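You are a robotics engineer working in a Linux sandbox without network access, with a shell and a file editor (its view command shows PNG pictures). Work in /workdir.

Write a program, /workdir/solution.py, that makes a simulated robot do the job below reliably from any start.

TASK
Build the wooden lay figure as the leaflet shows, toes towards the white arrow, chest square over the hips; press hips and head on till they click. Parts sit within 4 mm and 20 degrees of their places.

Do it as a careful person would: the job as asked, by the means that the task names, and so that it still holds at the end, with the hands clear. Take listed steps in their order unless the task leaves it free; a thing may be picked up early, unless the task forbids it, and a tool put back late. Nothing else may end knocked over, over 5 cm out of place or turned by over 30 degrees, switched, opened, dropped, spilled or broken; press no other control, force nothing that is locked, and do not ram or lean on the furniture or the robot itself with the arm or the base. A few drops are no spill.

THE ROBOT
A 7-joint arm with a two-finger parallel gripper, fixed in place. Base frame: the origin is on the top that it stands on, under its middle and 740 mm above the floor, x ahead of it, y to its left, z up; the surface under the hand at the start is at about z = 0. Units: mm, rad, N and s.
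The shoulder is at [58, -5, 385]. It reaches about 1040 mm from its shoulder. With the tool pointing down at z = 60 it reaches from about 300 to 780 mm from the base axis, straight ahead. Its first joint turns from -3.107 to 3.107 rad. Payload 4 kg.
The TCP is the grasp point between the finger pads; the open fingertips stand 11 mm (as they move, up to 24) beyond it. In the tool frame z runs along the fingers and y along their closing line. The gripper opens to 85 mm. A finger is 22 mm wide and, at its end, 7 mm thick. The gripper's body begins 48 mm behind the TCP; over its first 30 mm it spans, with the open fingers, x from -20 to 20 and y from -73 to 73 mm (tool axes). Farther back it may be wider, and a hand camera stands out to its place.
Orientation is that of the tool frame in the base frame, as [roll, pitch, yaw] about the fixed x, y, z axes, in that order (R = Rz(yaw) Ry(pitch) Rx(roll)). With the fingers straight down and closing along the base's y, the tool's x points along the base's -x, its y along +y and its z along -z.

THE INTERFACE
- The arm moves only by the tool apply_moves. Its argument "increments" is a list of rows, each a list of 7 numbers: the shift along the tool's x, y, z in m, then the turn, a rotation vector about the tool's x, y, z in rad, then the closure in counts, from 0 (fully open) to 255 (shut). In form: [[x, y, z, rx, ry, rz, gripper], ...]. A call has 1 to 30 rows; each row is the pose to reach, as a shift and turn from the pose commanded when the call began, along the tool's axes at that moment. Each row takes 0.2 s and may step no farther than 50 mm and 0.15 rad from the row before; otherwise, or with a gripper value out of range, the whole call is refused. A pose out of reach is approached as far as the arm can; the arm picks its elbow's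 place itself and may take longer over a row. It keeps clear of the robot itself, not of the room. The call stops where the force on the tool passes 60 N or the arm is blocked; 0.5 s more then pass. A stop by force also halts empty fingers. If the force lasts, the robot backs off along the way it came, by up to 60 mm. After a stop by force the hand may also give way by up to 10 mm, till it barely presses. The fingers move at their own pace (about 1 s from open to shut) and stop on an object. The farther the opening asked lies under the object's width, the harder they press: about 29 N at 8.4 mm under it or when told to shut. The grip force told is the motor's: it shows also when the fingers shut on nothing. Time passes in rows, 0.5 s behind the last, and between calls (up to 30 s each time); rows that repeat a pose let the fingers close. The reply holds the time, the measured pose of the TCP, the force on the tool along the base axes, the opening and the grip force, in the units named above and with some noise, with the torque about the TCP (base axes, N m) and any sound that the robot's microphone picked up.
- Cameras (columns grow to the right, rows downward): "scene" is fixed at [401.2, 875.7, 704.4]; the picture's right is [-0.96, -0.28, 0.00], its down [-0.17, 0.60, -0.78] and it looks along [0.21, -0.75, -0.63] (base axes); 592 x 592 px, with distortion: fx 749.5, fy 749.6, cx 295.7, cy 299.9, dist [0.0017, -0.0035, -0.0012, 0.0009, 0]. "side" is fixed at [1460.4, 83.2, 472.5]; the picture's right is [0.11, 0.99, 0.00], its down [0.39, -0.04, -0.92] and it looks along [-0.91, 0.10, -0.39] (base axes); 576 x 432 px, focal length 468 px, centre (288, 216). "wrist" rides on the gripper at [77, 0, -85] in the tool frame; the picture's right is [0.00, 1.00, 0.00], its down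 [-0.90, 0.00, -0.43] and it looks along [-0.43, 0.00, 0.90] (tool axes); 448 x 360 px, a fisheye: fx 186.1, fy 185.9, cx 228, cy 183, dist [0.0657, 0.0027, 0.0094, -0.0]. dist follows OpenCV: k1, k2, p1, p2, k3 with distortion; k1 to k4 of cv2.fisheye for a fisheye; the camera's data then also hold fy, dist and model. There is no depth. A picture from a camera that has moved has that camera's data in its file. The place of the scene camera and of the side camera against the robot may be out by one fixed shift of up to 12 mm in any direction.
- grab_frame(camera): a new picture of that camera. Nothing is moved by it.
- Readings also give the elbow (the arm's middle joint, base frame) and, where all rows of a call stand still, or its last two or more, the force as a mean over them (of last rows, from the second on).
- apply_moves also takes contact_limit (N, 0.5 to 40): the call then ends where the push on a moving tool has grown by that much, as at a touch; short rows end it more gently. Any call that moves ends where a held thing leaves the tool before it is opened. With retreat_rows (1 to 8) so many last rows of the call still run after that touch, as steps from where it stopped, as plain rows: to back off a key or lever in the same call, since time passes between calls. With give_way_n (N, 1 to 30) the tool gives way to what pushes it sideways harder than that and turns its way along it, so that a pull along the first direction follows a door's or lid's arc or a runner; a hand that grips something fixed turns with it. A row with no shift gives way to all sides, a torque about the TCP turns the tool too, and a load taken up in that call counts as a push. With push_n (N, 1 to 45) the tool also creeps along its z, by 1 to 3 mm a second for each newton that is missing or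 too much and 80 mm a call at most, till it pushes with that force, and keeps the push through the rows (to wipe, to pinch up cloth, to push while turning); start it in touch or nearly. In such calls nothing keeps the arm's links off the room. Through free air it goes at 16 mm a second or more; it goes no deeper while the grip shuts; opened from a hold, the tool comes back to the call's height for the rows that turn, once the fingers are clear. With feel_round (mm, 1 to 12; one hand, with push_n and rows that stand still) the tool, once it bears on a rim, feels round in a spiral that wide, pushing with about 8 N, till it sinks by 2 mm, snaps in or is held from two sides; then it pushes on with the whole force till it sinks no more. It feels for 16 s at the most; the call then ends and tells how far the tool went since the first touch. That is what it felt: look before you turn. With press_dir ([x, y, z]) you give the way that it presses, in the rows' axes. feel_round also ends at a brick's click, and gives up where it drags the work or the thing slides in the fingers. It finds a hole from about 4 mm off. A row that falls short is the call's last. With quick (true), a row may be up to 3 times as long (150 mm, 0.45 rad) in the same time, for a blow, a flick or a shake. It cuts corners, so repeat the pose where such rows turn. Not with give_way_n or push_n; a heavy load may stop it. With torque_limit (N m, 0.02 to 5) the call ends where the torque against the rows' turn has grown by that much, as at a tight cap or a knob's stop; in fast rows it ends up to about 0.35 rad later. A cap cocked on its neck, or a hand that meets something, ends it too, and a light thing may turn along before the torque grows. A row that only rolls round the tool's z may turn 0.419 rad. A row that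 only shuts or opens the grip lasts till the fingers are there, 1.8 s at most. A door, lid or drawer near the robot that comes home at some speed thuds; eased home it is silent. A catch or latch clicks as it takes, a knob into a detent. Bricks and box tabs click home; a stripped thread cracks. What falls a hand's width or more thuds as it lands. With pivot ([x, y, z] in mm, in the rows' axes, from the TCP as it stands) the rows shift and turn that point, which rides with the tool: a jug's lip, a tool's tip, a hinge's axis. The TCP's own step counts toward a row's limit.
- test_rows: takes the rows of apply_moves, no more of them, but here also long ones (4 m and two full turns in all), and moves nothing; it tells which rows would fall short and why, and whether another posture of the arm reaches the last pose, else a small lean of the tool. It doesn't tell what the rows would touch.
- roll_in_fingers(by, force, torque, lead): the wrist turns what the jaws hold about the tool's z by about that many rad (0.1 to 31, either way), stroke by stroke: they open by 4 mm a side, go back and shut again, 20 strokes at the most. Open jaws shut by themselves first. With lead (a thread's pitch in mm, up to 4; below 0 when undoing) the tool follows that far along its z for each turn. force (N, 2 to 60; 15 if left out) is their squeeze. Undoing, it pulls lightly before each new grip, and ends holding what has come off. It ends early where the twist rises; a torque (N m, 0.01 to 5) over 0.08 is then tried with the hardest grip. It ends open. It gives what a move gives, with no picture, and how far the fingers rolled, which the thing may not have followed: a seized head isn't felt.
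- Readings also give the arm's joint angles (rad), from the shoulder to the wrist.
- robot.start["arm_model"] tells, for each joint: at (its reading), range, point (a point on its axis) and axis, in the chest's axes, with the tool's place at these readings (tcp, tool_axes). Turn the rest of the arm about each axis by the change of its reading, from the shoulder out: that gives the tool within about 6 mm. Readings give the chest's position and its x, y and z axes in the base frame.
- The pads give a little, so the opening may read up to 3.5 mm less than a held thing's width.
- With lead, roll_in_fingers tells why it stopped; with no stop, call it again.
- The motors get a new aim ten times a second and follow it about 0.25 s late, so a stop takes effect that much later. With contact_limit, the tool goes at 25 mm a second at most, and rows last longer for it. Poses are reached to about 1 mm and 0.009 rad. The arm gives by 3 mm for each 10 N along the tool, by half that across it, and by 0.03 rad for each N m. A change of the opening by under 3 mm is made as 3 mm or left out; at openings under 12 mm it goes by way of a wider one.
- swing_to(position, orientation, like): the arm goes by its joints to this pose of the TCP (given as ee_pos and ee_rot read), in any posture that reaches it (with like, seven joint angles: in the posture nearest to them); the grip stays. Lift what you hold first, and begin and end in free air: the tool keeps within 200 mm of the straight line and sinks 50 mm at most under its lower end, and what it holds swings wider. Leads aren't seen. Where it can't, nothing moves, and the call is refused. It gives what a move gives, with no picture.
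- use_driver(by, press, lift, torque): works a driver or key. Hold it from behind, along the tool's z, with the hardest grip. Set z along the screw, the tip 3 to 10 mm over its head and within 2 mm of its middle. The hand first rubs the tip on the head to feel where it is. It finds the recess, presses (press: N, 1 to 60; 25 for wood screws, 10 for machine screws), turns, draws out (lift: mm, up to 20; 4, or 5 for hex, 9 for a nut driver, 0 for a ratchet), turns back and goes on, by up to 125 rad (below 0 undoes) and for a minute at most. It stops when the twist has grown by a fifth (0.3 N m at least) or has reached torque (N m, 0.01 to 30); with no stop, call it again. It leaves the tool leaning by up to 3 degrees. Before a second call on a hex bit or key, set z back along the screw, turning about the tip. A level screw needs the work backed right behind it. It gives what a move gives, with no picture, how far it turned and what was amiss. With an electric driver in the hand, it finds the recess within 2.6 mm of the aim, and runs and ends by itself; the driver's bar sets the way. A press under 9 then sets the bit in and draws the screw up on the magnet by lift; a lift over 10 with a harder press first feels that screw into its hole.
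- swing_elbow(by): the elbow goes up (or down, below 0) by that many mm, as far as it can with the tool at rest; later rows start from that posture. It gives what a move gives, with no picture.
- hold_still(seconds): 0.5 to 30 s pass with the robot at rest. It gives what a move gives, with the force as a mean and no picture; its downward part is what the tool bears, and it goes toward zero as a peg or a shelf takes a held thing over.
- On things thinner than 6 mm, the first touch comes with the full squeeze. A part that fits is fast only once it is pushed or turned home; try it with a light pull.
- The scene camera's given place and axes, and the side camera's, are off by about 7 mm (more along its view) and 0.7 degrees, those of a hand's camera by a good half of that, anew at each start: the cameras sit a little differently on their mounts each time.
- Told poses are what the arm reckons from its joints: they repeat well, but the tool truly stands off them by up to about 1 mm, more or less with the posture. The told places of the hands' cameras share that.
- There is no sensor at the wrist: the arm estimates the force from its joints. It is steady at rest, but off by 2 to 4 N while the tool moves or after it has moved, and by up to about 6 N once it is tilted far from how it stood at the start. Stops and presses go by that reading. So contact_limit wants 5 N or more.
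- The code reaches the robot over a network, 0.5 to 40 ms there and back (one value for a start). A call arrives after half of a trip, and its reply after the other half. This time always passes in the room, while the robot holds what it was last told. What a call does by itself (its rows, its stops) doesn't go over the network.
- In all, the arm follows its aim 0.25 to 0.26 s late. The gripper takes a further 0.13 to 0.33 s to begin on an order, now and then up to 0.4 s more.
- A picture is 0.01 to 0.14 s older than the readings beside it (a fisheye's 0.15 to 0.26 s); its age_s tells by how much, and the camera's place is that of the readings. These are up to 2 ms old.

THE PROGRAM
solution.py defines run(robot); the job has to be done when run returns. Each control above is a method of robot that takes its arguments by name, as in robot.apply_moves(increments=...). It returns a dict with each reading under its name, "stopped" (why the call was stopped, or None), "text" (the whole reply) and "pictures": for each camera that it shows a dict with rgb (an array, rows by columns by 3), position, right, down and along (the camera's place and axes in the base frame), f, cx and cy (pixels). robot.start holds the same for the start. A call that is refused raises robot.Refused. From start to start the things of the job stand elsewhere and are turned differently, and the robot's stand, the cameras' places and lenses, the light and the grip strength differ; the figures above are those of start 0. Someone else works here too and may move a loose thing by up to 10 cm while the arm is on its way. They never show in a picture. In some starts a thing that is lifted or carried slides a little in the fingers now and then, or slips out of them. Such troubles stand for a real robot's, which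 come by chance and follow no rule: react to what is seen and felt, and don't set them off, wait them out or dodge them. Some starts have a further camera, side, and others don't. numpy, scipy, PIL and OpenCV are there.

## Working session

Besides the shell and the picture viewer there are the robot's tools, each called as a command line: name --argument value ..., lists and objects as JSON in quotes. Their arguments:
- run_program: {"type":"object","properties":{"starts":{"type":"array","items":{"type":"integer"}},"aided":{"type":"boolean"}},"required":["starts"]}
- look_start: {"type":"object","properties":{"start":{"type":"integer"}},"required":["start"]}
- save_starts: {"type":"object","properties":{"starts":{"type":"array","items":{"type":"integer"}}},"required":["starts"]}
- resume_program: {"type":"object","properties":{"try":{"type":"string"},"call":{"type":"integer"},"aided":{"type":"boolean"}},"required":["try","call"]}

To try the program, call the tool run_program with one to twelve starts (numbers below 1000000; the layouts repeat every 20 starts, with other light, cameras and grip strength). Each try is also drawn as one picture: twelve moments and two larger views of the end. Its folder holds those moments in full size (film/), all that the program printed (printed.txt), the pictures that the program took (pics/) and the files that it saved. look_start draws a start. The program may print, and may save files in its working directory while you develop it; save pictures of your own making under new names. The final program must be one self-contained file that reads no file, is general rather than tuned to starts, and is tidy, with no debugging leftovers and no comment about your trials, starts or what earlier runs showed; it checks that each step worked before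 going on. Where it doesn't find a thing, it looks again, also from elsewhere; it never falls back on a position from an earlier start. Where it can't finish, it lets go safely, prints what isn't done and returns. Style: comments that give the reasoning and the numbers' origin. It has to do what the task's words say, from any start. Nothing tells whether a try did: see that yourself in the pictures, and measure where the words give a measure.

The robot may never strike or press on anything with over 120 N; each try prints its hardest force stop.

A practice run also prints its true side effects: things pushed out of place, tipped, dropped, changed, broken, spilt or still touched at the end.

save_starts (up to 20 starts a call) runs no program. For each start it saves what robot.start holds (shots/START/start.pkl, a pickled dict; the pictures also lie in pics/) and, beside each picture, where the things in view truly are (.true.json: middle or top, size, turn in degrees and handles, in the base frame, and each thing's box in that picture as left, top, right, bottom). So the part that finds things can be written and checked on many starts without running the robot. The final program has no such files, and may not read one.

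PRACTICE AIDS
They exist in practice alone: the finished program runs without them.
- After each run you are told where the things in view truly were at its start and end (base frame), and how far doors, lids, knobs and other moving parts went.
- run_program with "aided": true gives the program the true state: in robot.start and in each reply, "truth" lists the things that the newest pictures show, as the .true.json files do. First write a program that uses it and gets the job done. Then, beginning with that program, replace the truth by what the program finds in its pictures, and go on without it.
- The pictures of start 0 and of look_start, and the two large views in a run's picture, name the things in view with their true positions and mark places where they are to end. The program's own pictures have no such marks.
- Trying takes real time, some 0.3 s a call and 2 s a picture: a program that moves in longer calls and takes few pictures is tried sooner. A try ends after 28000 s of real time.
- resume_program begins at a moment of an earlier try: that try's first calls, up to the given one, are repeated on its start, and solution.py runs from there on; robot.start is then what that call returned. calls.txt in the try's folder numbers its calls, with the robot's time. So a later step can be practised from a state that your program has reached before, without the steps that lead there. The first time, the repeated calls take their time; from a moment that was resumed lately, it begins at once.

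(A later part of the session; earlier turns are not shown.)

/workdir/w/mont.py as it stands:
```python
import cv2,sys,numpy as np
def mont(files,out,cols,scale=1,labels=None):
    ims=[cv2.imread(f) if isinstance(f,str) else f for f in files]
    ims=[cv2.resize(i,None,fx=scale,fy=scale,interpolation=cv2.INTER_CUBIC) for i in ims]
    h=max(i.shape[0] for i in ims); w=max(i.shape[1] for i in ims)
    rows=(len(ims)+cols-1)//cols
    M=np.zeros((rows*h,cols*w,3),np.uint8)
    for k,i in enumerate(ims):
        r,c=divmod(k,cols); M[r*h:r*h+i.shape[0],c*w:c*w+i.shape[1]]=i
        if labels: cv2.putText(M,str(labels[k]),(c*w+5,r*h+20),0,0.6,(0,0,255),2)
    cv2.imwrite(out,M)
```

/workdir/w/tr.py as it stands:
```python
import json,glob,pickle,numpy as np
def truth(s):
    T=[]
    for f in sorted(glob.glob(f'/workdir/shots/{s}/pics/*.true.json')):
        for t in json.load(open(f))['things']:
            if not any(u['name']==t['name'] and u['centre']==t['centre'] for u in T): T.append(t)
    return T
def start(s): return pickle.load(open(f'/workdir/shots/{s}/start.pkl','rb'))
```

```bash
mkdir -p /workdir/src; cd /workdir/src; cat > a_head.py <<'E'
import itertools

import cv2
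import numpy as np
from scipy import ndimage
from scipy.optimize import least_squares
from scipy.spatial import ConvexHull, cKDTree
from scipy.spatial.transform import Rotation

X, Y, Z = np.eye(3)


# --------------------------------------------------------------------------
# Poses are 4 x 4 matrices, in mm and rad.
# --------------------------------------------------------------------------

def unit(v):
    v = np.asarray(v, float)
    return v / np.maximum(np.linalg.norm(v, axis=-1, keepdims=True), 1e-12)


def frame(rotation=None, position=(0, 0, 0)):
    T = np.eye(4)
    if rotation is not None:
        T[:3, :3] = rotation
    T[:3, 3] = position
    return T


def shift(v):
    return frame(None, v)


def turn(rotvec, about=(0, 0, 0)):
    R = cv2.Rodrigues(np.asarray(rotvec, float))[0]
    return frame(R, np.asarray(about, float) - R @ about)


def axes(y, z, position=(0, 0, 0)):
    """The frame with this z axis whose y axis comes nearest to y."""
    z = unit(z)
    x = unit(np.cross(y, z))
    return frame(np.column_stack([x, np.cross(z, x), z]), position)


def inv(T):
    return frame(T[:3, :3].T, -T[:3, :3].T @ T[:3, 3])


def apply(T, points):
    return np.asarray(points, float) @ T[:3, :3].T + T[:3, 3]


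def rotvec(T):
    return Rotation.from_matrix(T[..., :3, :3]).as_rotvec()


def angle(a, b):
    return np.arccos(np.clip(np.sum(unit(a) * unit(b), axis=-1), -1, 1))


def heading(yaw):
    return np.array([np.cos(yaw), np.sin(yaw), 0.0])


def between(A, B, share):
    """The pose that lies this share of the straight way from A to B."""
    D = inv(A) @ B
    return A @ shift(share * D[:3, 3]) @ turn(share * rotvec(D))


def grid(*ranges):
    return np.stack(np.meshgrid(*ranges, indexing="ij"), -1).reshape(-1, len(ranges)).astype(float)


def span(low, high, step):
    return np.linspace(low, high, max(2, int(np.ceil((high - low) / step)) + 1))


def box_points(low, high, step):
    """Points on the faces of an upright box."""
    points = grid(*[span(a, b, step) for a, b in zip(low, high)])
    return points[(np.isclose(points, low) | np.isclose(points, high)).any(1)]


class Trouble(Exception):
    """A step did not work out; the message says which."""


E
cat > b_kin.py <<'E'
# --------------------------------------------------------------------------
# The arm: its joints, and the room that it and the hand take up
# --------------------------------------------------------------------------

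class Kinematics:
    """Forward and inverse kinematics from robot.start["arm_model"], for many postures at once."""

    def __init__(self, start):
        model = start["arm_model"]
        chest = frame(np.array(start["chest axes"], float).T, start["chest position"])
        self.at = np.array(model["at"], float)
        self.low, self.high = np.array(model["range"], float).T
        self.points = apply(chest, model["point"])
        self.axes = unit(np.array(model["axis"], float) @ chest[:3, :3].T)
        self.cross = np.array([np.cross(np.eye(3), a) for a in self.axes])
        tool = Rotation.from_matrix(np.array(model["tool_axes"], float).T).as_matrix()
        self.tool = chest @ frame(tool, model["tcp"])
        self.upper = np.linalg.norm(self.points[3] - self.points[1])
        self.fore = np.linalg.norm(self.points[5] - self.points[3])
        self.wrist = np.linalg.norm(self.tool[:3, 3] - self.points[5])

    def forward(self, q):
        """Tool poses, joint points and joint axes."""
        d = np.atleast_2d(q) - self.at
        R, t = np.tile(np.eye(3), (len(d), 1, 1)), np.zeros((len(d), 3))
        points, along = np.zeros((2, len(d), 7, 3))
        for i, K in enumerate(self.cross):
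            points[:, i], along[:, i] = R @ self.points[i] + t, R @ self.axes[i]
            R = R @ (np.eye(3) + np.sin(d[:, i, None, None]) * K + (1 - np.cos(d[:, i, None, None])) * (K @ K))
            t = points[:, i] - R @ self.points[i]
        T = np.tile(np.eye(4), (len(d), 1, 1))
        T[:, :3, :3], T[:, :3, 3] = R @ self.tool[:3, :3], R @ self.tool[:3, 3] + t
        return T, points, along

    def solve(self, goals, q, steps=12, margin=0.08):
        """Damped least squares from the postures q; gives the postures, and which of them arrived."""
        q = np.array(np.atleast_2d(q), float)
        goals = np.broadcast_to(goals, (len(q), 4, 4))
        lever = 200.0  # mm that count as much as one rad
        for step in range(steps + 1):
            T, points, along = self.forward(q)
            miss = np.hstack([goals[:, :3, 3] - T[:, :3, 3],
                              lever * rotvec(goals[:, :3, :3] @ T[:, :3, :3].transpose(0, 2, 1))])
            arrived = np.linalg.norm(miss, axis=1) < 1.0
            if step == steps or arrived.all():
                return q, arrived
            J = np.concatenate([np.cross(along, T[:, None, :3, 3] - points), lever * along], 2)
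            move = (J @ np.linalg.solve(J.transpose(0, 2, 1) @ J + 100 * np.eye(6), miss[..., None]))[..., 0]
            move /= np.maximum(1, np.abs(move).max(1, keepdims=True) / 0.4)
            q = np.clip(q + move, self.low + margin, self.high - margin)

    def postures(self, goal):
        """Elbow-up postures for a tool pose: five leans of the elbow, the wrist folded either way."""
        reach = goal[:3, 3] - self.wrist * goal[:3, 2] - self.points[1]
        fold = (reach @ reach - self.upper ** 2 - self.fore ** 2) / (2 * self.upper * self.fore)
        if abs(fold) > 0.995:
            return np.zeros((0, 7))
        bend, bearing = np.arccos(fold), np.arctan2(reach[1], reach[0])
        lift = angle(reach, Z) - np.arctan2(self.fore * np.sin(bend), self.upper + self.fore * fold)
        seeds = np.array([[bearing + 0.6 * lean * np.sin(bend), max(lift, 0.1), lean, bend, 0, 0, 0]
                          for lean in (0, -0.5, 0.5, -1.1, 1.1)])
        # The last three joints are z-y-z angles of the tool against the stretched-out wrist.
        rest = self.forward(seeds)[0][:, :3, :3].transpose(0, 2, 1) @ goal[:3, :3]
        b = np.arccos(np.clip(rest[:, 2, 2], -1, 1))
        a, c = np.arctan2(rest[:, 1, 2], rest[:, 0, 2]), np.arctan2(rest[:, 2, 1], -rest[:, 2, 0])
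        seeds = np.vstack([seeds, seeds])
        seeds[:, 4:] = np.vstack([np.column_stack([-a, -b, -c]), np.column_stack([np.pi - a, b, np.pi - c])])
        seeds = (seeds + np.pi) % (2 * np.pi) - np.pi
        q, arrived = self.solve(goal, np.clip(seeds, self.low + 0.1, self.high - 0.1))
        return q[arrived]

    def strain(self, q):
        """How near postures are to a joint's end or to a stretched elbow; 0 is at ease."""
        room = np.minimum(q - self.low, self.high - q)
        return (np.maximum(0, 1 - room / [0.5, 0.3, 0.5, 0.55, 0.6, 0.3, 0.6]) ** 2).sum(-1)


def finger_tip(width):
    """How far the fingertips stand beyond the TCP: they swing on 57 mm links, from 11 (open) to 24 mm."""
    return np.sqrt(57.15 ** 2 - (width / 2 - 4.9) ** 2) - 32.8


def hand_boxes(width):
    """The hand at this opening, as boxes (low and high corner) in the tool frame."""
    h, tip = width / 2, finger_tip(width)
    half = [([-11, h, tip - 20], [11, h + 7.5, tip]),
            ([-11, h, tip - 38], [11, h + 13, tip - 20]),
            ([-14, h, tip - 52], [14, h + 26, tip - 38]),
            ([-20, 0, -105], [20, max(h + 31, 60), -48]),
            ([-20, 0.5 * h, -48], [20, h + 31, tip - 48])]
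    mirrored = [([a[0], -b[1], a[2]], [b[0], -a[1], b[2]]) for a, b in half]
    body = [([-38, -38, -150], [38, 38, -75]), ([30, -22, -125], [98, 22, -72])]
    return np.array(half + mirrored + body, float)


def box_gap(points, boxes):
    """Distance of each point from the nearest box, negative inside."""
    out = np.abs(points[..., None, :] - boxes.mean(1)) - (boxes[:, 1] - boxes[:, 0]) / 2
    return (np.linalg.norm(np.maximum(out, 0), axis=-1) + np.minimum(out.max(-1), 0)).min(-1)


def segment_gap(points, a, b):
    along = np.clip((points - a) @ (b - a) / ((b - a) @ (b - a)), 0, 1)
    return np.linalg.norm(points - a - along[:, None] * (b - a), axis=1)


E
cd /workdir/w; cat ../src/a_head.py ../src/b_kin.py > core.py; python3 -c "
from core import *
from tr import *
import time
np.set_printoptions(suppress=True,precision=3,linewidth=150)
k=Kinematics(start(14))
q=np.array([0.145, 0.375, -0.539, 1.922, 0.709, 0.672, 2.0])
T=k.forward(q)[0][0];print(T)
t=time.time();print(k.postures(T),time.time()-t)
import core
# seed check
k.solve=lambda g,s:(s,np.ones(len(s),bool))
s=k.postures(T);print(k.forward(s)[0][:,:3,3], np.linalg.norm(rotvec(k.forward(s)[0]@inv(T)),axis=1))
"
```

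```text
[[ -0.919   0.003   0.393 500.32 ]
 [  0.005   1.      0.003 199.802]
 [ -0.393   0.004  -0.919 300.636]
 [  0.      0.      0.      1.   ]]
[[ 0.557  0.32   0.     1.938 -2.751 -0.57  -0.858]
 [ 0.192  0.364 -0.477  1.925 -2.468 -0.655 -1.113]
 [-0.13   0.5   -0.964  1.916 -2.17  -0.835 -1.363]
 [ 1.308  0.457  1.038  1.961  2.697 -0.586 -0.069]
 [ 0.555  0.32  -0.     1.937  0.389  0.57   2.287]
 [ 0.19   0.364 -0.477  1.924  0.672  0.656  2.032]
 [ 0.961  0.34   0.526  1.951  0.031  0.533  2.623]
 [-0.131  0.501 -0.964  1.914  0.971  0.836  1.781]] 0.004975318908691406
[[502.92  204.917 300.917]
 [469.661 231.084 314.581]
 [512.851 197.124 308.3  ]
 [412.957 245.602 356.701]
 [520.912 119.777 349.231]
 [502.304 205.378 300.583]
 [468.953 231.297 314.19 ]
 [521.297 170.492 310.345]
 [412.24  245.658 356.285]
 [520.904 120.614 349.146]] [0.    0.    0.178 0.    0.    0.    0.    0.    0.    0.117]
```

```bash
cd /workdir/src; cat > c_room.py <<'E'
class Room:
    """What stands on the table, as clouds of points, and how far the robot is from it."""

    def __init__(self, kinematics):
        self.kin = kinematics
        self.clouds = {}
        self.board = None

    def ground(self, points, rim=0.0):
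        """Height of the board or the table under the points; rim widens the board."""
        points = np.asarray(points, float)
        if self.board is None:
            return np.full(points.shape[:-1], BOARD_TOP)
        local = apply(inv(self.board), points)[..., :2]
        return np.where((np.abs(local - BOARD_MIDDLE) < BOARD_HALF + rim).all(-1), BOARD_TOP, 0.0)

    def points(self, skip=()):
        return np.vstack([cloud for name, cloud in self.clouds.items() if name not in skip])

    def gap(self, poses, boxes, points, enough=40.0):
        """Least distance (up to enough) of boxes that ride with the poses from the points."""
        least = enough
        low, high = boxes[:, 0].min(0) - enough, boxes[:, 1].max(0) + enough
        for T in np.reshape(poses, (-1, 4, 4)):
            local = (points - T[:3, 3]) @ T[:3, :3]
            local = local[((local > low) & (local < high)).all(1)]
            if len(local):
                least = min(least, box_gap(local, boxes).min())
        return least

    def floor_gap(self, poses, boxes):
        """Least height of the boxes' corners over the board or the table."""
        corners = np.vstack([grid(*box.T) for box in boxes])
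        poses = np.reshape(poses, (-1, 4, 4))
        corners = corners @ poses[:, :3, :3].transpose(0, 2, 1) + poses[:, None, :3, 3]
        return (corners[..., 2] - self.ground(corners, 2.0)).min()

    def arm_gap(self, q, points):
        """Least distance of the links, taken as 100 mm thick, from the points and the table."""
        T, joints, _ = self.kin.forward(q)
        chain = np.concatenate([joints[:, [3, 5]], (T[:, :3, 3] - 175 * T[:, :3, 2])[:, None]], 1)
        spots = np.concatenate([chain[:, i] + s * (chain[:, i + 1] - chain[:, i])
                                for i in (0, 1) for s in np.linspace(0, 1, 8)])
        return min(cKDTree(points).query(spots)[0].min(), spots[:, 2].min() - BOARD_TOP) - 50


E
cat > /workdir/w/explore2.py <<'E'
BOARD_TOP=9.; BOARD_MIDDLE=np.array([0,-20.]); BOARD_HALF=np.array([320,135.])
import pickle,time
def run(robot):
    kin=Kinematics(robot.start); room=Room(kin)
    log=[]
    st={'r':robot.start}
    truth=robot.start['truth']
    r=robot.grab_frame(camera='scene')
    for i,t in enumerate(truth):
        c=np.array(t['centre'])
        if 'size' not in t: room.clouds[i]=box_points(c*[1,1,0]-[90,90,0],c*[1,1,0]+[90,90,110],20); continue
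        if 'board' in t['name']:
            B=frame(None,c*[1,1,0])@turn(Z*np.radians(t['yaw']))
            room.clouds['T']=apply(B,box_points([210,10,0],[320,90,112],10)); continue
        s=np.array(t['size'])/2
        if t['tilt']>30: s[:2]=s.max()
        room.clouds[i]=apply(frame(None,c*[1,1,0])@turn(Z*np.radians(t['yaw'])),box_points([-s[0],-s[1],0],[s[0],s[1],t['foot_top_z'][1]],10 if s.max()<100 else 25))
    room.clouds['leaf']=apply(B@shift([0,20,0]),box_points([-300,190,0],[300,400,270],25))
    pts=room.points()
    def q(): return np.array(st['r']['joint angles'])
    def clear(a,b,m=12):
        qs=np.linspace(a,b,int(np.abs(a-b).max()/0.05)+2)
        T=kin.forward(qs)[0]; bx=hand_boxes(85)
        return room.floor_gap(T,bx)>m and room.gap(T,bx,pts)>m and room.arm_gap(qs,pts)>20
    def swing(b):
        a=q(); n=int(np.ceil(np.abs(a-b).max()/0.9))
        for k in range(1,n+1):
            qq=a+(b-a)*k/n; T=kin.forward(qq)[0][0]
            t=time.time()
            st['r']=robot.swing_to(position=list(T[:3,3]),orientation=list(Rotation.from_matrix(T[:3,:3]).as_euler('xyz')),like=list(qq))
            log.append(('swing',qq,T,st['r']['text'],time.time()-t))
    def goto(T):
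        qs=kin.postures(T)
        if not len(qs): return False
        qs=qs[np.argsort(np.abs(qs-q()).sum(1)+3*kin.strain(qs))]
        for b in qs[:2]:
            if not clear(b,b): continue
            if clear(q(),b): swing(b); return True
            for h in (100,200):
                a2,o1=kin.solve(shift(Z*h)@kin.forward(q())[0][0],q(),30); b2,o2=kin.solve(shift(Z*h)@T,b,30)
                a2=a2[0];b2=b2[0]
                if clear(q(),a2,5) and clear(a2,b2) and clear(b2,b): swing(a2);swing(b2);swing(b); return True
        return False
    def pic(tag,cam='wrist'):
        st['r']=robot.hold_still(seconds=0.5)
        p=robot.grab_frame(camera=cam)['pictures'][cam]
        log.append(('pic',tag,cam,p,{k:v for k,v in st['r'].items() if k not in('truth','pictures','text')}))
    def grip(g):
        st['r']=robot.apply_moves(increments=[[0,0,0,0,0,0,g]]); log.append(('grip',g,st['r']['text']))
    MOUNT=frame(np.array([[0,1,0],[-.9027,0,-.4303],[-.4303,0,.9027]]).T,[77,0,-85])
    try:
        for i in range(4): pic('rep')
        sc=robot.start['pictures']['scene']
        P=sc['position']+sc['along']*430-sc['down']*40
        for g in (0,128,200,255):
            grip(g)
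            for yy in (sc['right'],np.cross(Z,sc['right'])):
                if goto(axes(yy,-Z,P-Z*70)): pic('hand%d'%g,'scene'); pic('hand%d'%g)
        grip(0)
        rng=np.random.default_rng(0)
        for i,t in enumerate(truth):
            if not t['name'].startswith('figure'): continue
            c=np.array(t['centre']); n=0
            for tries in range(400):
                az=n*2*np.pi/10+rng.normal()*(0.1+tries/60); el=np.radians(rng.uniform(22,85))
                d=np.cos(el)*heading(az)+np.sin(el)*Z
                dist=rng.uniform(105,130)+(60 if 'stand' in t['name'] else 0)
                C=axes(-Z if rng.random()<.7 else heading(rng.uniform(0,7)),-d,c+d*dist)@turn(Z*np.pi*rng.integers(2))@turn(X*-rng.uniform(0.2,0.65))
                try:
                    if goto(C@inv(MOUNT)): pic((i,t['name'])); n+=1
                except robot.Refused as e: log.append(('refused',str(e)))
                if n>=10: break
    finally:
        pickle.dump((truth,log),open('log.pkl','wb'))
E
cd /workdir; cat src/a_head.py src/b_kin.py src/c_room.py w/explore2.py > solution.py
```

```text
(no output)
```

run_program --starts '[14]' --aided true

```text
start 14: the program ran to its end; ended at 810 s after 478 calls; force stops 0; side effects: none; picture: runs/004_start14/film.png
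truly, at the start (base frame, mm): figure shin middle [385.0, 80.0, 40.0], turned 63.0 degrees; figure thigh middle [412.0, 155.0, 37.0], turned -102.0 degrees; figure shin middle [390.0, 419.0, 40.0], turned 61.0 degrees; figure thigh middle [326.0, 383.0, 37.0], turned -137.0 degrees; figure waist ball middle [400.0, 17.0, 17.0], turned -99.0 degrees; figure chest middle [542.0, 231.0, 34.0], turned -21.0 degrees; figure arm middle [299.0, 493.0, 15.0], turned 5.0 degrees; figure arm middle [366.0, 475.0, 15.0], turned 72.0 degrees; figure hips middle [528.0, 114.0, 19.0], turned 7.0 degrees; figure head middle [474.0, 662.0, 12.0], turned -3.0 degrees; figure stand middle [415.0, 320.0, 80.0], turned 90.0 degrees; lay figure board middle [435.0, 320.0, 55.0], turned 90.0 degrees
truly, at the end (base frame, mm): figure shin middle [385.0, 80.0, 40.0], turned 63.0 degrees; figure thigh middle [412.0, 155.0, 37.0], turned -102.0 degrees; figure shin middle [390.0, 419.0, 40.0], turned 61.0 degrees; figure thigh middle [326.0, 383.0, 37.0], turned -137.0 degrees; figure waist ball middle [400.0, 17.0, 17.0], turned -99.0 degrees; figure chest middle [542.0, 231.0, 34.0], turned -21.0 degrees; figure arm middle [299.0, 493.0, 15.0], turned 5.0 degrees; figure arm middle [366.0, 475.0, 15.0], turned 72.0 degrees; figure hips middle [528.0, 114.0, 19.0], turned 7.0 degrees; figure head middle [474.0, 662.0, 12.0], turned -3.0 degrees; figure stand middle [415.0, 320.0, 80.0], turned 90.0 degrees; lay figure board middle [435.0, 320.0, 55.0], turned 90.0 degrees; lay figure leaflet middle [141.0, 376.0, 133.0], turned 92.0 degrees
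```

```bash
cd /workdir/w; cat ../src/a_head.py ../src/b_kin.py > core.py; python3 -c "
from core import *
import pickle,re
from mont import *
np.set_printoptions(suppress=True,precision=4,linewidth=170)
truth,log=pickle.load(open('../runs/004_start14/log.pkl','rb'))
print([l[1][:200] for l in log if l[0]=='refused'][:5])
print([re.findall('clock: .*|gripper_width.*',l[2]) for l in log if l[0]=='grip'])
e=[]
for l in log:
    if l[0]=='swing':
        q=np.array(eval(re.search('joint angles: (.*)',l[3]).group(1))); p=np.array(eval(re.search('ee_pos: (.*)',l[3]).group(1)))
        e.append([np.abs(q-l[1]).max(),np.linalg.norm(p-l[2][:3,3]),l[4]])
e=np.array(e);print(len(e),np.percentile(e,[50,90,100],axis=0))
M=[]
for l in log:
    if l[0]=='pic' and l[2]=='wrist':
        p,r=l[3],l[4]
        C=frame(np.array([p['right'],p['down'],p['along']]).T,p['position']);T=frame(Rotation.from_euler('xyz',r['ee_rot']).as_matrix(),r['ee_pos'])
        if l[1]=='rep': print(p['position'],p['along'],p['right'],r['ee_pos'],r['ee_rot'],r['force'])
        m=inv(T)@C; M.append(np.r_[m[:3,3],m[:3,2],m[:3,0]])
M=np.array(M);print(M.mean(0),M.std(0))
print(np.array([l[4]['mean force'] for l in log if l[0]=='pic'][::12]))
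ims=[l[3]['rgb'][...,::-1] for l in log if l[0]=='pic' and l[2]=='scene']
mont(ims[:2]+ims[-4:],'a.png',3,1)
"
```

```text
[]
[['clock: 5.2', 'gripper_width: 85.1'], ['clock: 30.9', 'gripper_width: 42.8'], ['clock: 72.5', 'gripper_width: 18.8'], ['clock: 113.9', 'gripper_width: 0.0'], ['clock: 156.3', 'gripper_width: 85.1']]
282 [[0.0207 0.5543 1.4967]
 [0.0593 0.9151 1.9336]
 [0.1136 1.1665 2.2793]]
[372.5 100.  442.1] [ 0.4313 -0.0011 -0.9022] [ 0.0019  1.     -0.0004] [449.3, 99.6, 357.5] [-3.142, 0.002, 3.14] [0.3, 0.5, -0.3]
[372.5 100.  442.1] [ 0.4313 -0.0011 -0.9022] [ 0.0018  1.     -0.0004] [449.3, 99.7, 357.5] [-3.142, 0.002, -3.142] [0.3, 0.5, -0.2]
[372.5 100.  442.1] [ 0.4313 -0.0011 -0.9022] [ 0.0019  1.     -0.0004] [449.3, 99.7, 357.5] [-3.142, 0.002, -3.142] [0.3, 0.5, -0.2]
[372.5 100.  442.1] [ 0.4313 -0.0011 -0.9022] [ 0.0018  1.     -0.0004] [449.3, 99.7, 357.5] [-3.142, 0.002, -3.142] [0.3, 0.4, -0.2]
[ 76.8496   0.0262 -84.6566  -0.4304  -0.0007   0.9026  -0.0009   1.       0.0003] [0.3967 0.4265 0.2408 0.0006 0.0007 0.0003 0.0006 0.     0.0007]
[[ 0.3   0.47 -0.2 ]
 [-1.16  1.76 -0.15]
 [ 0.52  0.75  0.14]
 [ 0.28  0.77 -0.76]
 [ 2.25 -0.06 -1.91]
 [ 0.01  1.35 -2.39]
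 [ 0.53 -0.08 -1.91]
 [ 0.54  1.41 -0.87]]
```

View /workdir/w/a.png

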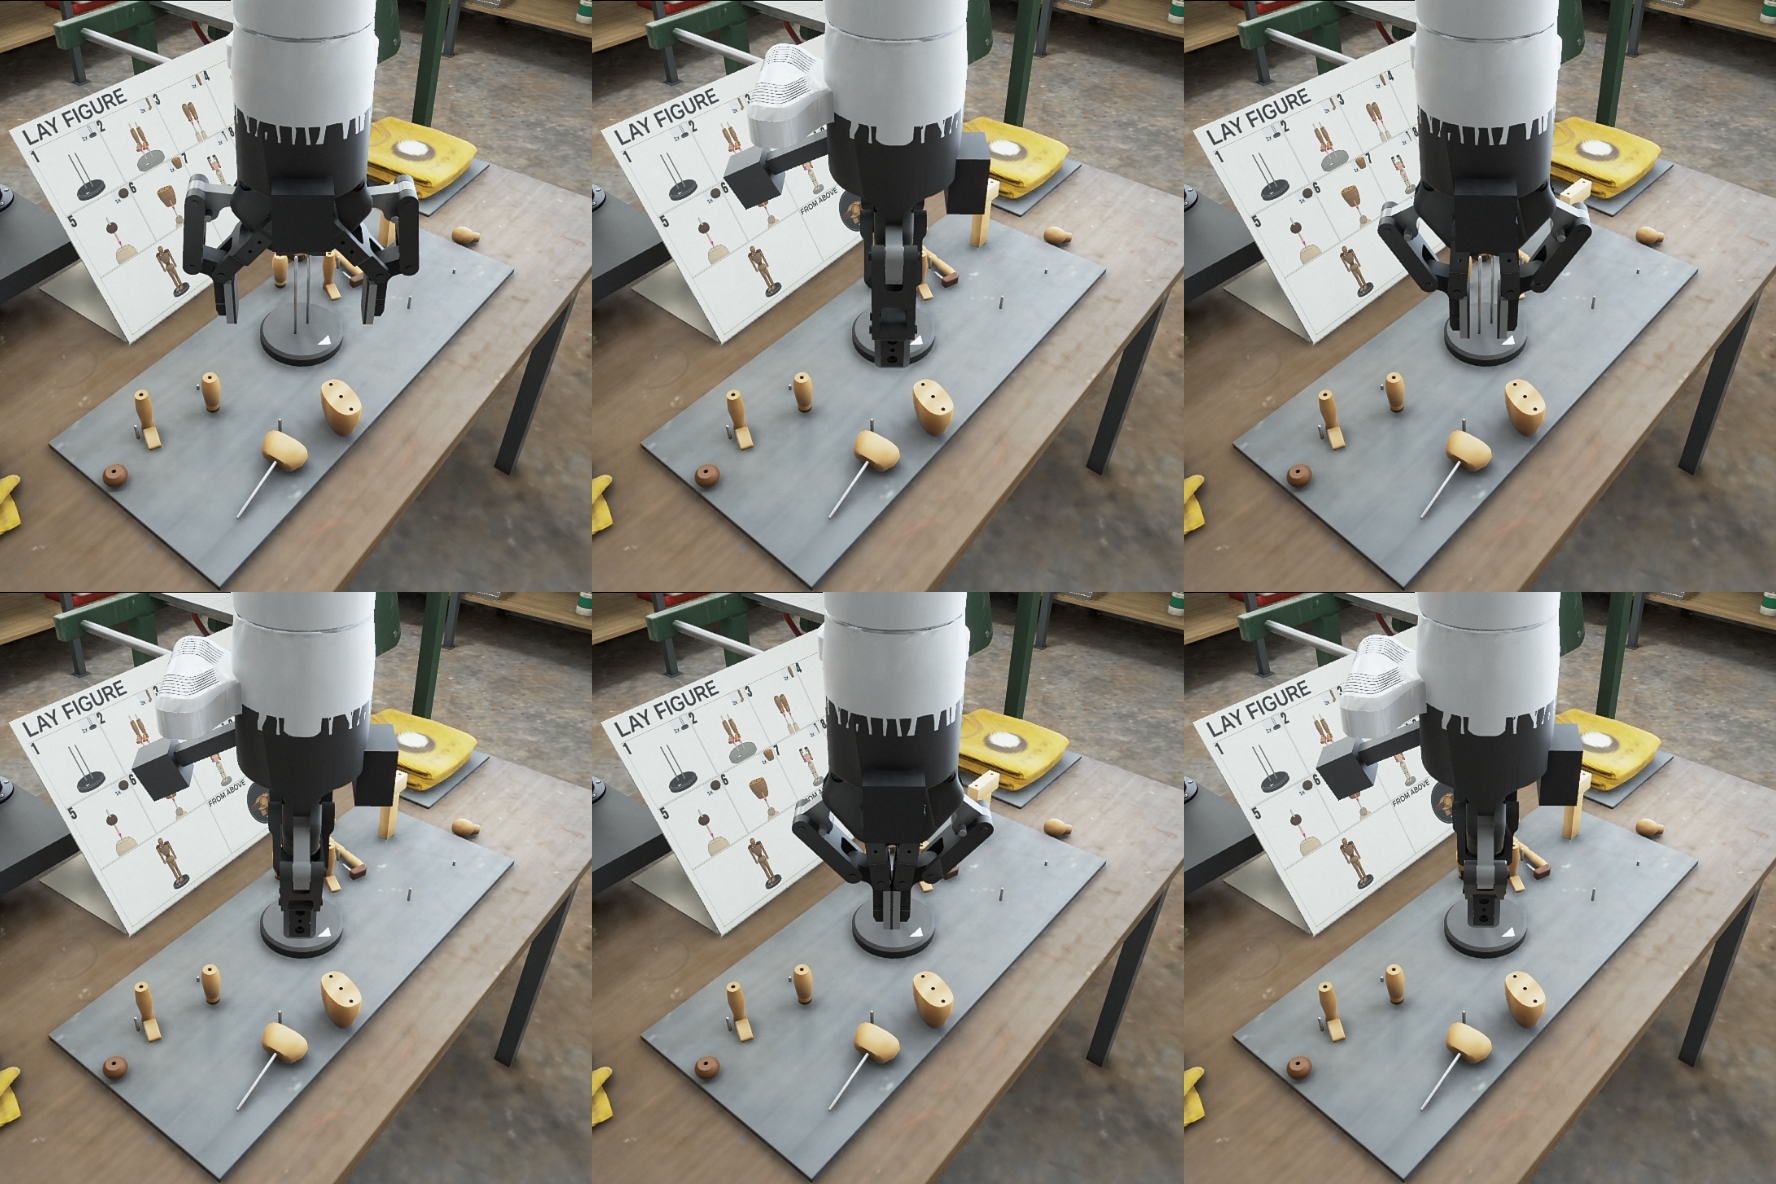

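```bash
cd /workdir/w; python3 - <<'E'
import re
s=open('../src/b_kin.py').read()
s=s.replace("body = [([-38, -38, -150], [38, 38, -75]), ([30, -22, -125], [98, 22, -72])]",
"""body = [([-41, -41, -175], [41, 41, -74]),  # the gripper's housing and the wrist
            ([-60, -20, -112], [-35, 20, -64]),  # a box opposite the camera
            ([35, -17, -120], [100, 17, -80]),  # the camera on its bracket
            ([35, -47, -185], [80, 47, -135])]  # the arm's own camera housing""")
open('../src/b_kin.py','w').write(s)
E
cat ../src/a_head.py ../src/b_kin.py > core.py; python3 -c "
from core import *
import pickle,re
from mont import *
truth,log=pickle.load(open('../runs/004_start14/log.pkl','rb'))
ims=[]
for l in log:
    if l[0]=='pic' and l[2]=='scene':
        p,r=l[3],l[4]
        C=frame(np.array([p['right'],p['down'],p['along']]).T,p['position']);T=frame(Rotation.from_euler('xyz',r['ee_rot']).as_matrix(),r['ee_pos'])
        im=cv2.resize(p['rgb'][:400,100:500,::-1],None,fx=2.2,fy=2.2); im=(255*(im/255.)**.6).astype(np.uint8)
        for b in hand_boxes(r['gripper_width']):
            c=apply(inv(C)@T,grid(*b.T)); uv=((c[:,:2]/c[:,2:]*p['f']+[p['cx']-100,p['cy']])*2.2).astype(int)
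            for i in range(8):
                for j in (1,2,4):
                    if i&j: cv2.line(im,tuple(uv[i]),tuple(uv[i-j]),(0,0,255),1)
        ims.append(im)
mont([ims[0],ims[5]],'a.png',2,1)
ims=[]
for l in log:
    if l[0]=='pic' and type(l[1])==tuple and l[1][0] in (0,1,4,5,7,8,9):
        p=l[3];C=frame(np.array([p['right'],p['down'],p['along']]).T,p['position'])
        c=apply(inv(C),truth[l[1][0]]['centre']);uv=cv2.fisheye.projectPoints(c.reshape(1,1,3),np.zeros(3),np.zeros(3),np.array([[p['f'],0,p['cx']],[0,p['fy'],p['cy']],[0,0,1]]),p['dist'])[0].ravel()
        ims.append(cv2.getRectSubPix(np.ascontiguousarray(p['rgb'][...,::-1]),(130,130),tuple(np.round(uv)+.5)))
print(len(ims))
mont(ims,'b.png',10,1.5)
"
```

```text
57
```

View /workdir/w/a.png

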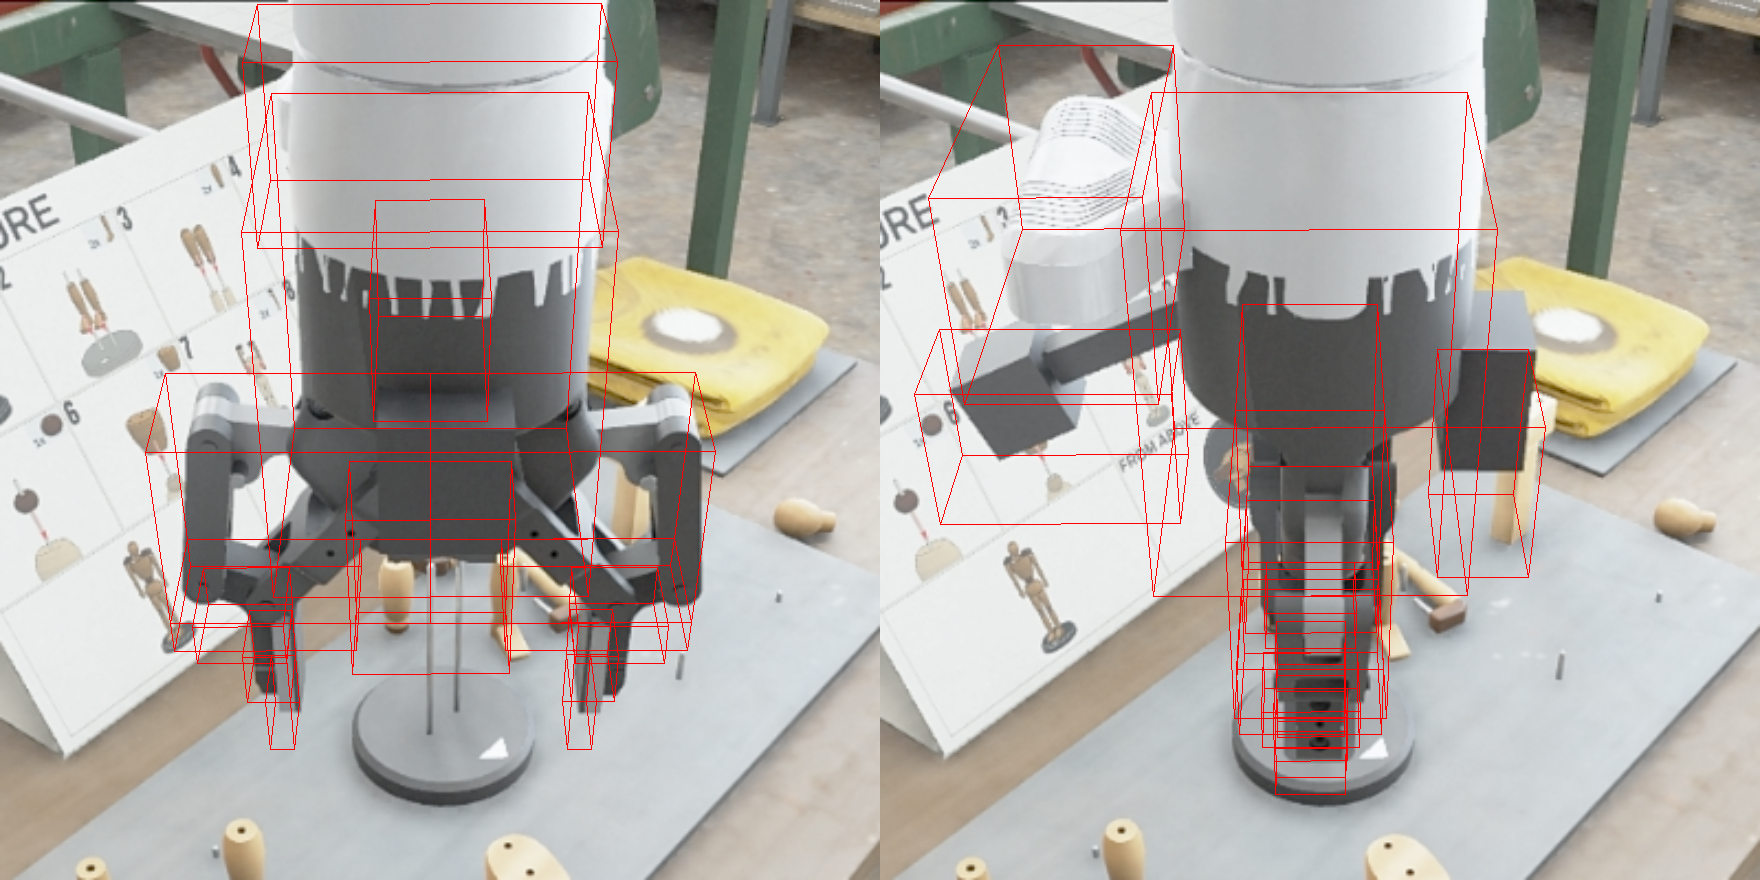

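View /workdir/w/b.png

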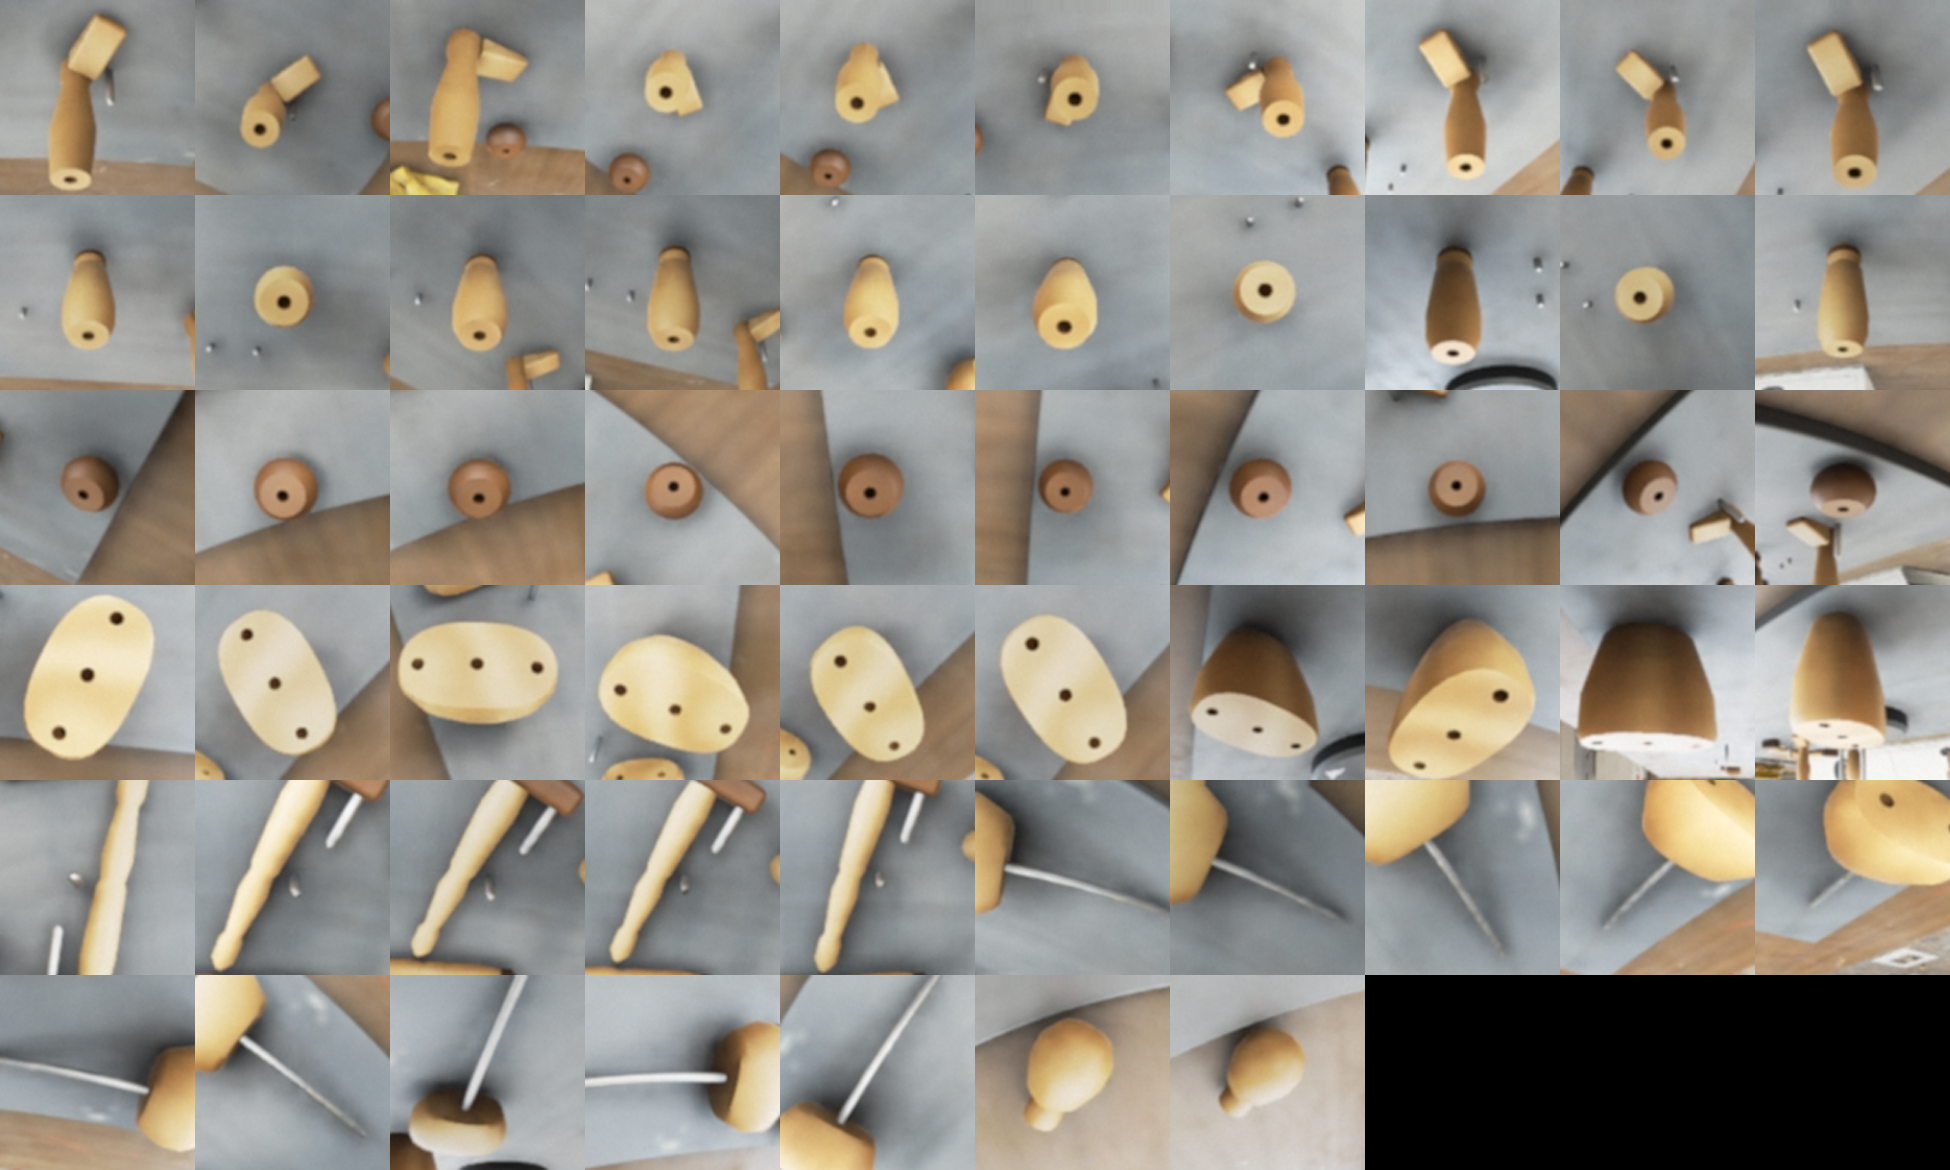

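```bash
cd /workdir/w; cat > ba0.py <<'E'
from core import *
import pickle
from tr import start
np.set_printoptions(suppress=True,precision=3,linewidth=170)
truth,log=pickle.load(open('../runs/004_start14/log.pkl','rb'))
kin=Kinematics(start(14))
def ortho(R): return Rotation.from_matrix(R).as_matrix()
V=[]
for l in log:
    if l[0]=='pic' and type(l[1])==tuple:
        p,r=l[3],l[4]
        V.append(dict(tag=l[1],rgb=p['rgb'],C=frame(ortho(np.array([p['right'],p['down'],p['along']]).T),p['position']),T=frame(Rotation.from_euler('xyz',r['ee_rot']).as_matrix(),r['ee_pos']),q=np.array(r['joint angles'])))
K=p
def proj(c):
    r=np.hypot(c[...,0],c[...,1]);th=np.arctan2(r,c[...,2]);k=K['dist']
    d=th*(1+k[0]*th**2+k[1]*th**4+k[2]*th**6+k[3]*th**8)/np.maximum(r,1e-9)
    return np.stack([c[...,0]*d*K['f']+K['cx'],c[...,1]*d*K['fy']+K['cy']],-1)
P=[]
for t in truth:
    c=np.array(t['centre']);c[2]=t['foot_top_z'][1]
    if t['name'][7:] in('shin','thigh','waist ball','chest'):
        if 'shin' in t['name']: c+=10.5*heading(np.radians(t['yaw']+90))
        P.append(c)
        if 'chest' in t['name']: P+=[c+s*21*heading(np.radians(t['yaw'])) for s in(-1,1)]
P=np.array(P)
def hole(g,uv,rad,search):
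    x,y=np.round(uv).astype(int);h=int(search+3*rad+3)
    if x<h or y<h or x>447-h or y>359-h: return
    w=g[y-h:y+h+1,x-h:x+h+1]
    k=2*int(rad*1.5+1.5)+1
    cl=cv2.morphologyEx(w,cv2.MORPH_CLOSE,cv2.getStructuringElement(cv2.MORPH_ELLIPSE,(k,k)))
    d=(cl-w)/(cl+10); yy,xx=np.mgrid[-h:h+1,-h:h+1]
    s=cv2.GaussianBlur(d,(0,0),rad*.5)*(np.hypot(xx,yy)<search)
    j=np.unravel_index(s.argmax(),s.shape)
    if s[j]<0.3: return
    m=np.maximum(d-0.3*d[j],0)*(np.hypot(xx-xx[j],yy-yy[j])<rad+2.5)
    return np.array([x+(m*xx).sum()/m.sum(),y+(m*yy).sum()/m.sum()])
def D(x): return shift(x[:3])@turn(x[3:6]/100)
MOUNT=frame(ortho(np.array([[0,1,0],[-.9026,0,-.4304],[-.4304,0,.9026]]).T),[76.85,0,-84.66])
FK,JP,JA=kin.forward(np.array([v['q'] for v in V]))
def cams(x,mode):
    out=[]
    for i,v in enumerate(V):
        C=v['C'] if 'c' in mode else v['T']@MOUNT
        if 'q' in mode:
            w=(JA[i]*x[6:13,None]/1000); C=shift(np.cross(w,C[:3,3]-JP[i]).sum(0))@turn(w.sum(0),C[:3,3])@C
        out.append(C@D(x))
    return np.array(out)
x=np.zeros(13)
for search in (12,8,4):
    obs=[];Cs=cams(x,'c')
    for i,v in enumerate(V):
        g=v['rgb'][...,0].astype(np.float32)
        for j,pt in enumerate(P):
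            c=apply(inv(Cs[i]),pt);dist=np.linalg.norm(c)
            if dist>220 or (Cs[i][2,3]-pt[2])/dist<.55 or c[2]/dist<.55: continue
            uv=hole(g,proj(c),2.5*190/dist,search)
            if uv is not None: obs.append([i,j,*uv])
    obs=np.array(obs);I,J=obs[:,0].astype(int),obs[:,1].astype(int)
    for mode in (('c',) if search>4 else ('t','tq','c','cq')):
        def res(y):
            Cs=cams(y,mode)[I];c=np.einsum('nji,nj->ni',Cs[:,:3,:3],y[13:].reshape(-1,3)[J]-Cs[:,:3,3])
            return np.r_[(proj(c)-obs[:,2:]).ravel(),y[6:13]*.1]
        s=least_squares(res,np.r_[x[:6],np.zeros(7),P.ravel()],loss='soft_l1',f_scale=.5)
        print(search,mode,len(obs),np.percentile(np.abs(s.fun),[50,68,90]),s.x[:13])
    x=s.x[:13];P=s.x[13:].reshape(-1,3)
print(P)
pickle.dump((V,cams(x,'cq'),K,truth),open('cal14.pkl','wb'))
E
python3 ba0.py
```

```text
12 c 87 [0.169 0.236 0.643] [ 2.908  0.759 -6.227 -0.902  0.098 -0.403  0.     0.     0.    -0.    -0.     0.     0.   ]
8 c 87 [0.128 0.196 0.324] [ 2.868  0.771 -6.271 -0.908  0.132 -0.305  0.    -0.    -0.     0.     0.    -0.    -0.   ]
4 t 87 [0.139 0.196 0.421] [ 2.802  0.735 -6.116 -0.86   0.071 -0.109  0.     0.    -0.     0.     0.     0.    -0.   ]
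4 tq 87 [0.121 0.202 0.409] [ 2.789  0.736 -6.126 -0.862  0.09  -0.14  -0.002  0.034  0.131  0.106 -0.123  0.077 -0.149]
4 c 87 [0.121 0.195 0.317] [ 2.894  0.773 -6.248 -0.891  0.102 -0.292 -0.    -0.     0.     0.     0.     0.     0.   ]
4 cq 87 [0.127 0.178 0.291] [ 2.922  0.811 -6.315 -0.876  0.106 -0.325 -0.009  0.388 -0.073 -0.167 -0.186  0.175 -0.035]
[[376.373  85.543  70.967]
 [412.344 155.534  64.932]
 [381.469 424.379  70.982]
 [326.438 383.368  65.012]
 [400.377  17.354  24.881]
 [542.491 231.492  59.02 ]
 [522.902 239.141  58.97 ]
 [561.973 223.871  59.074]]
```

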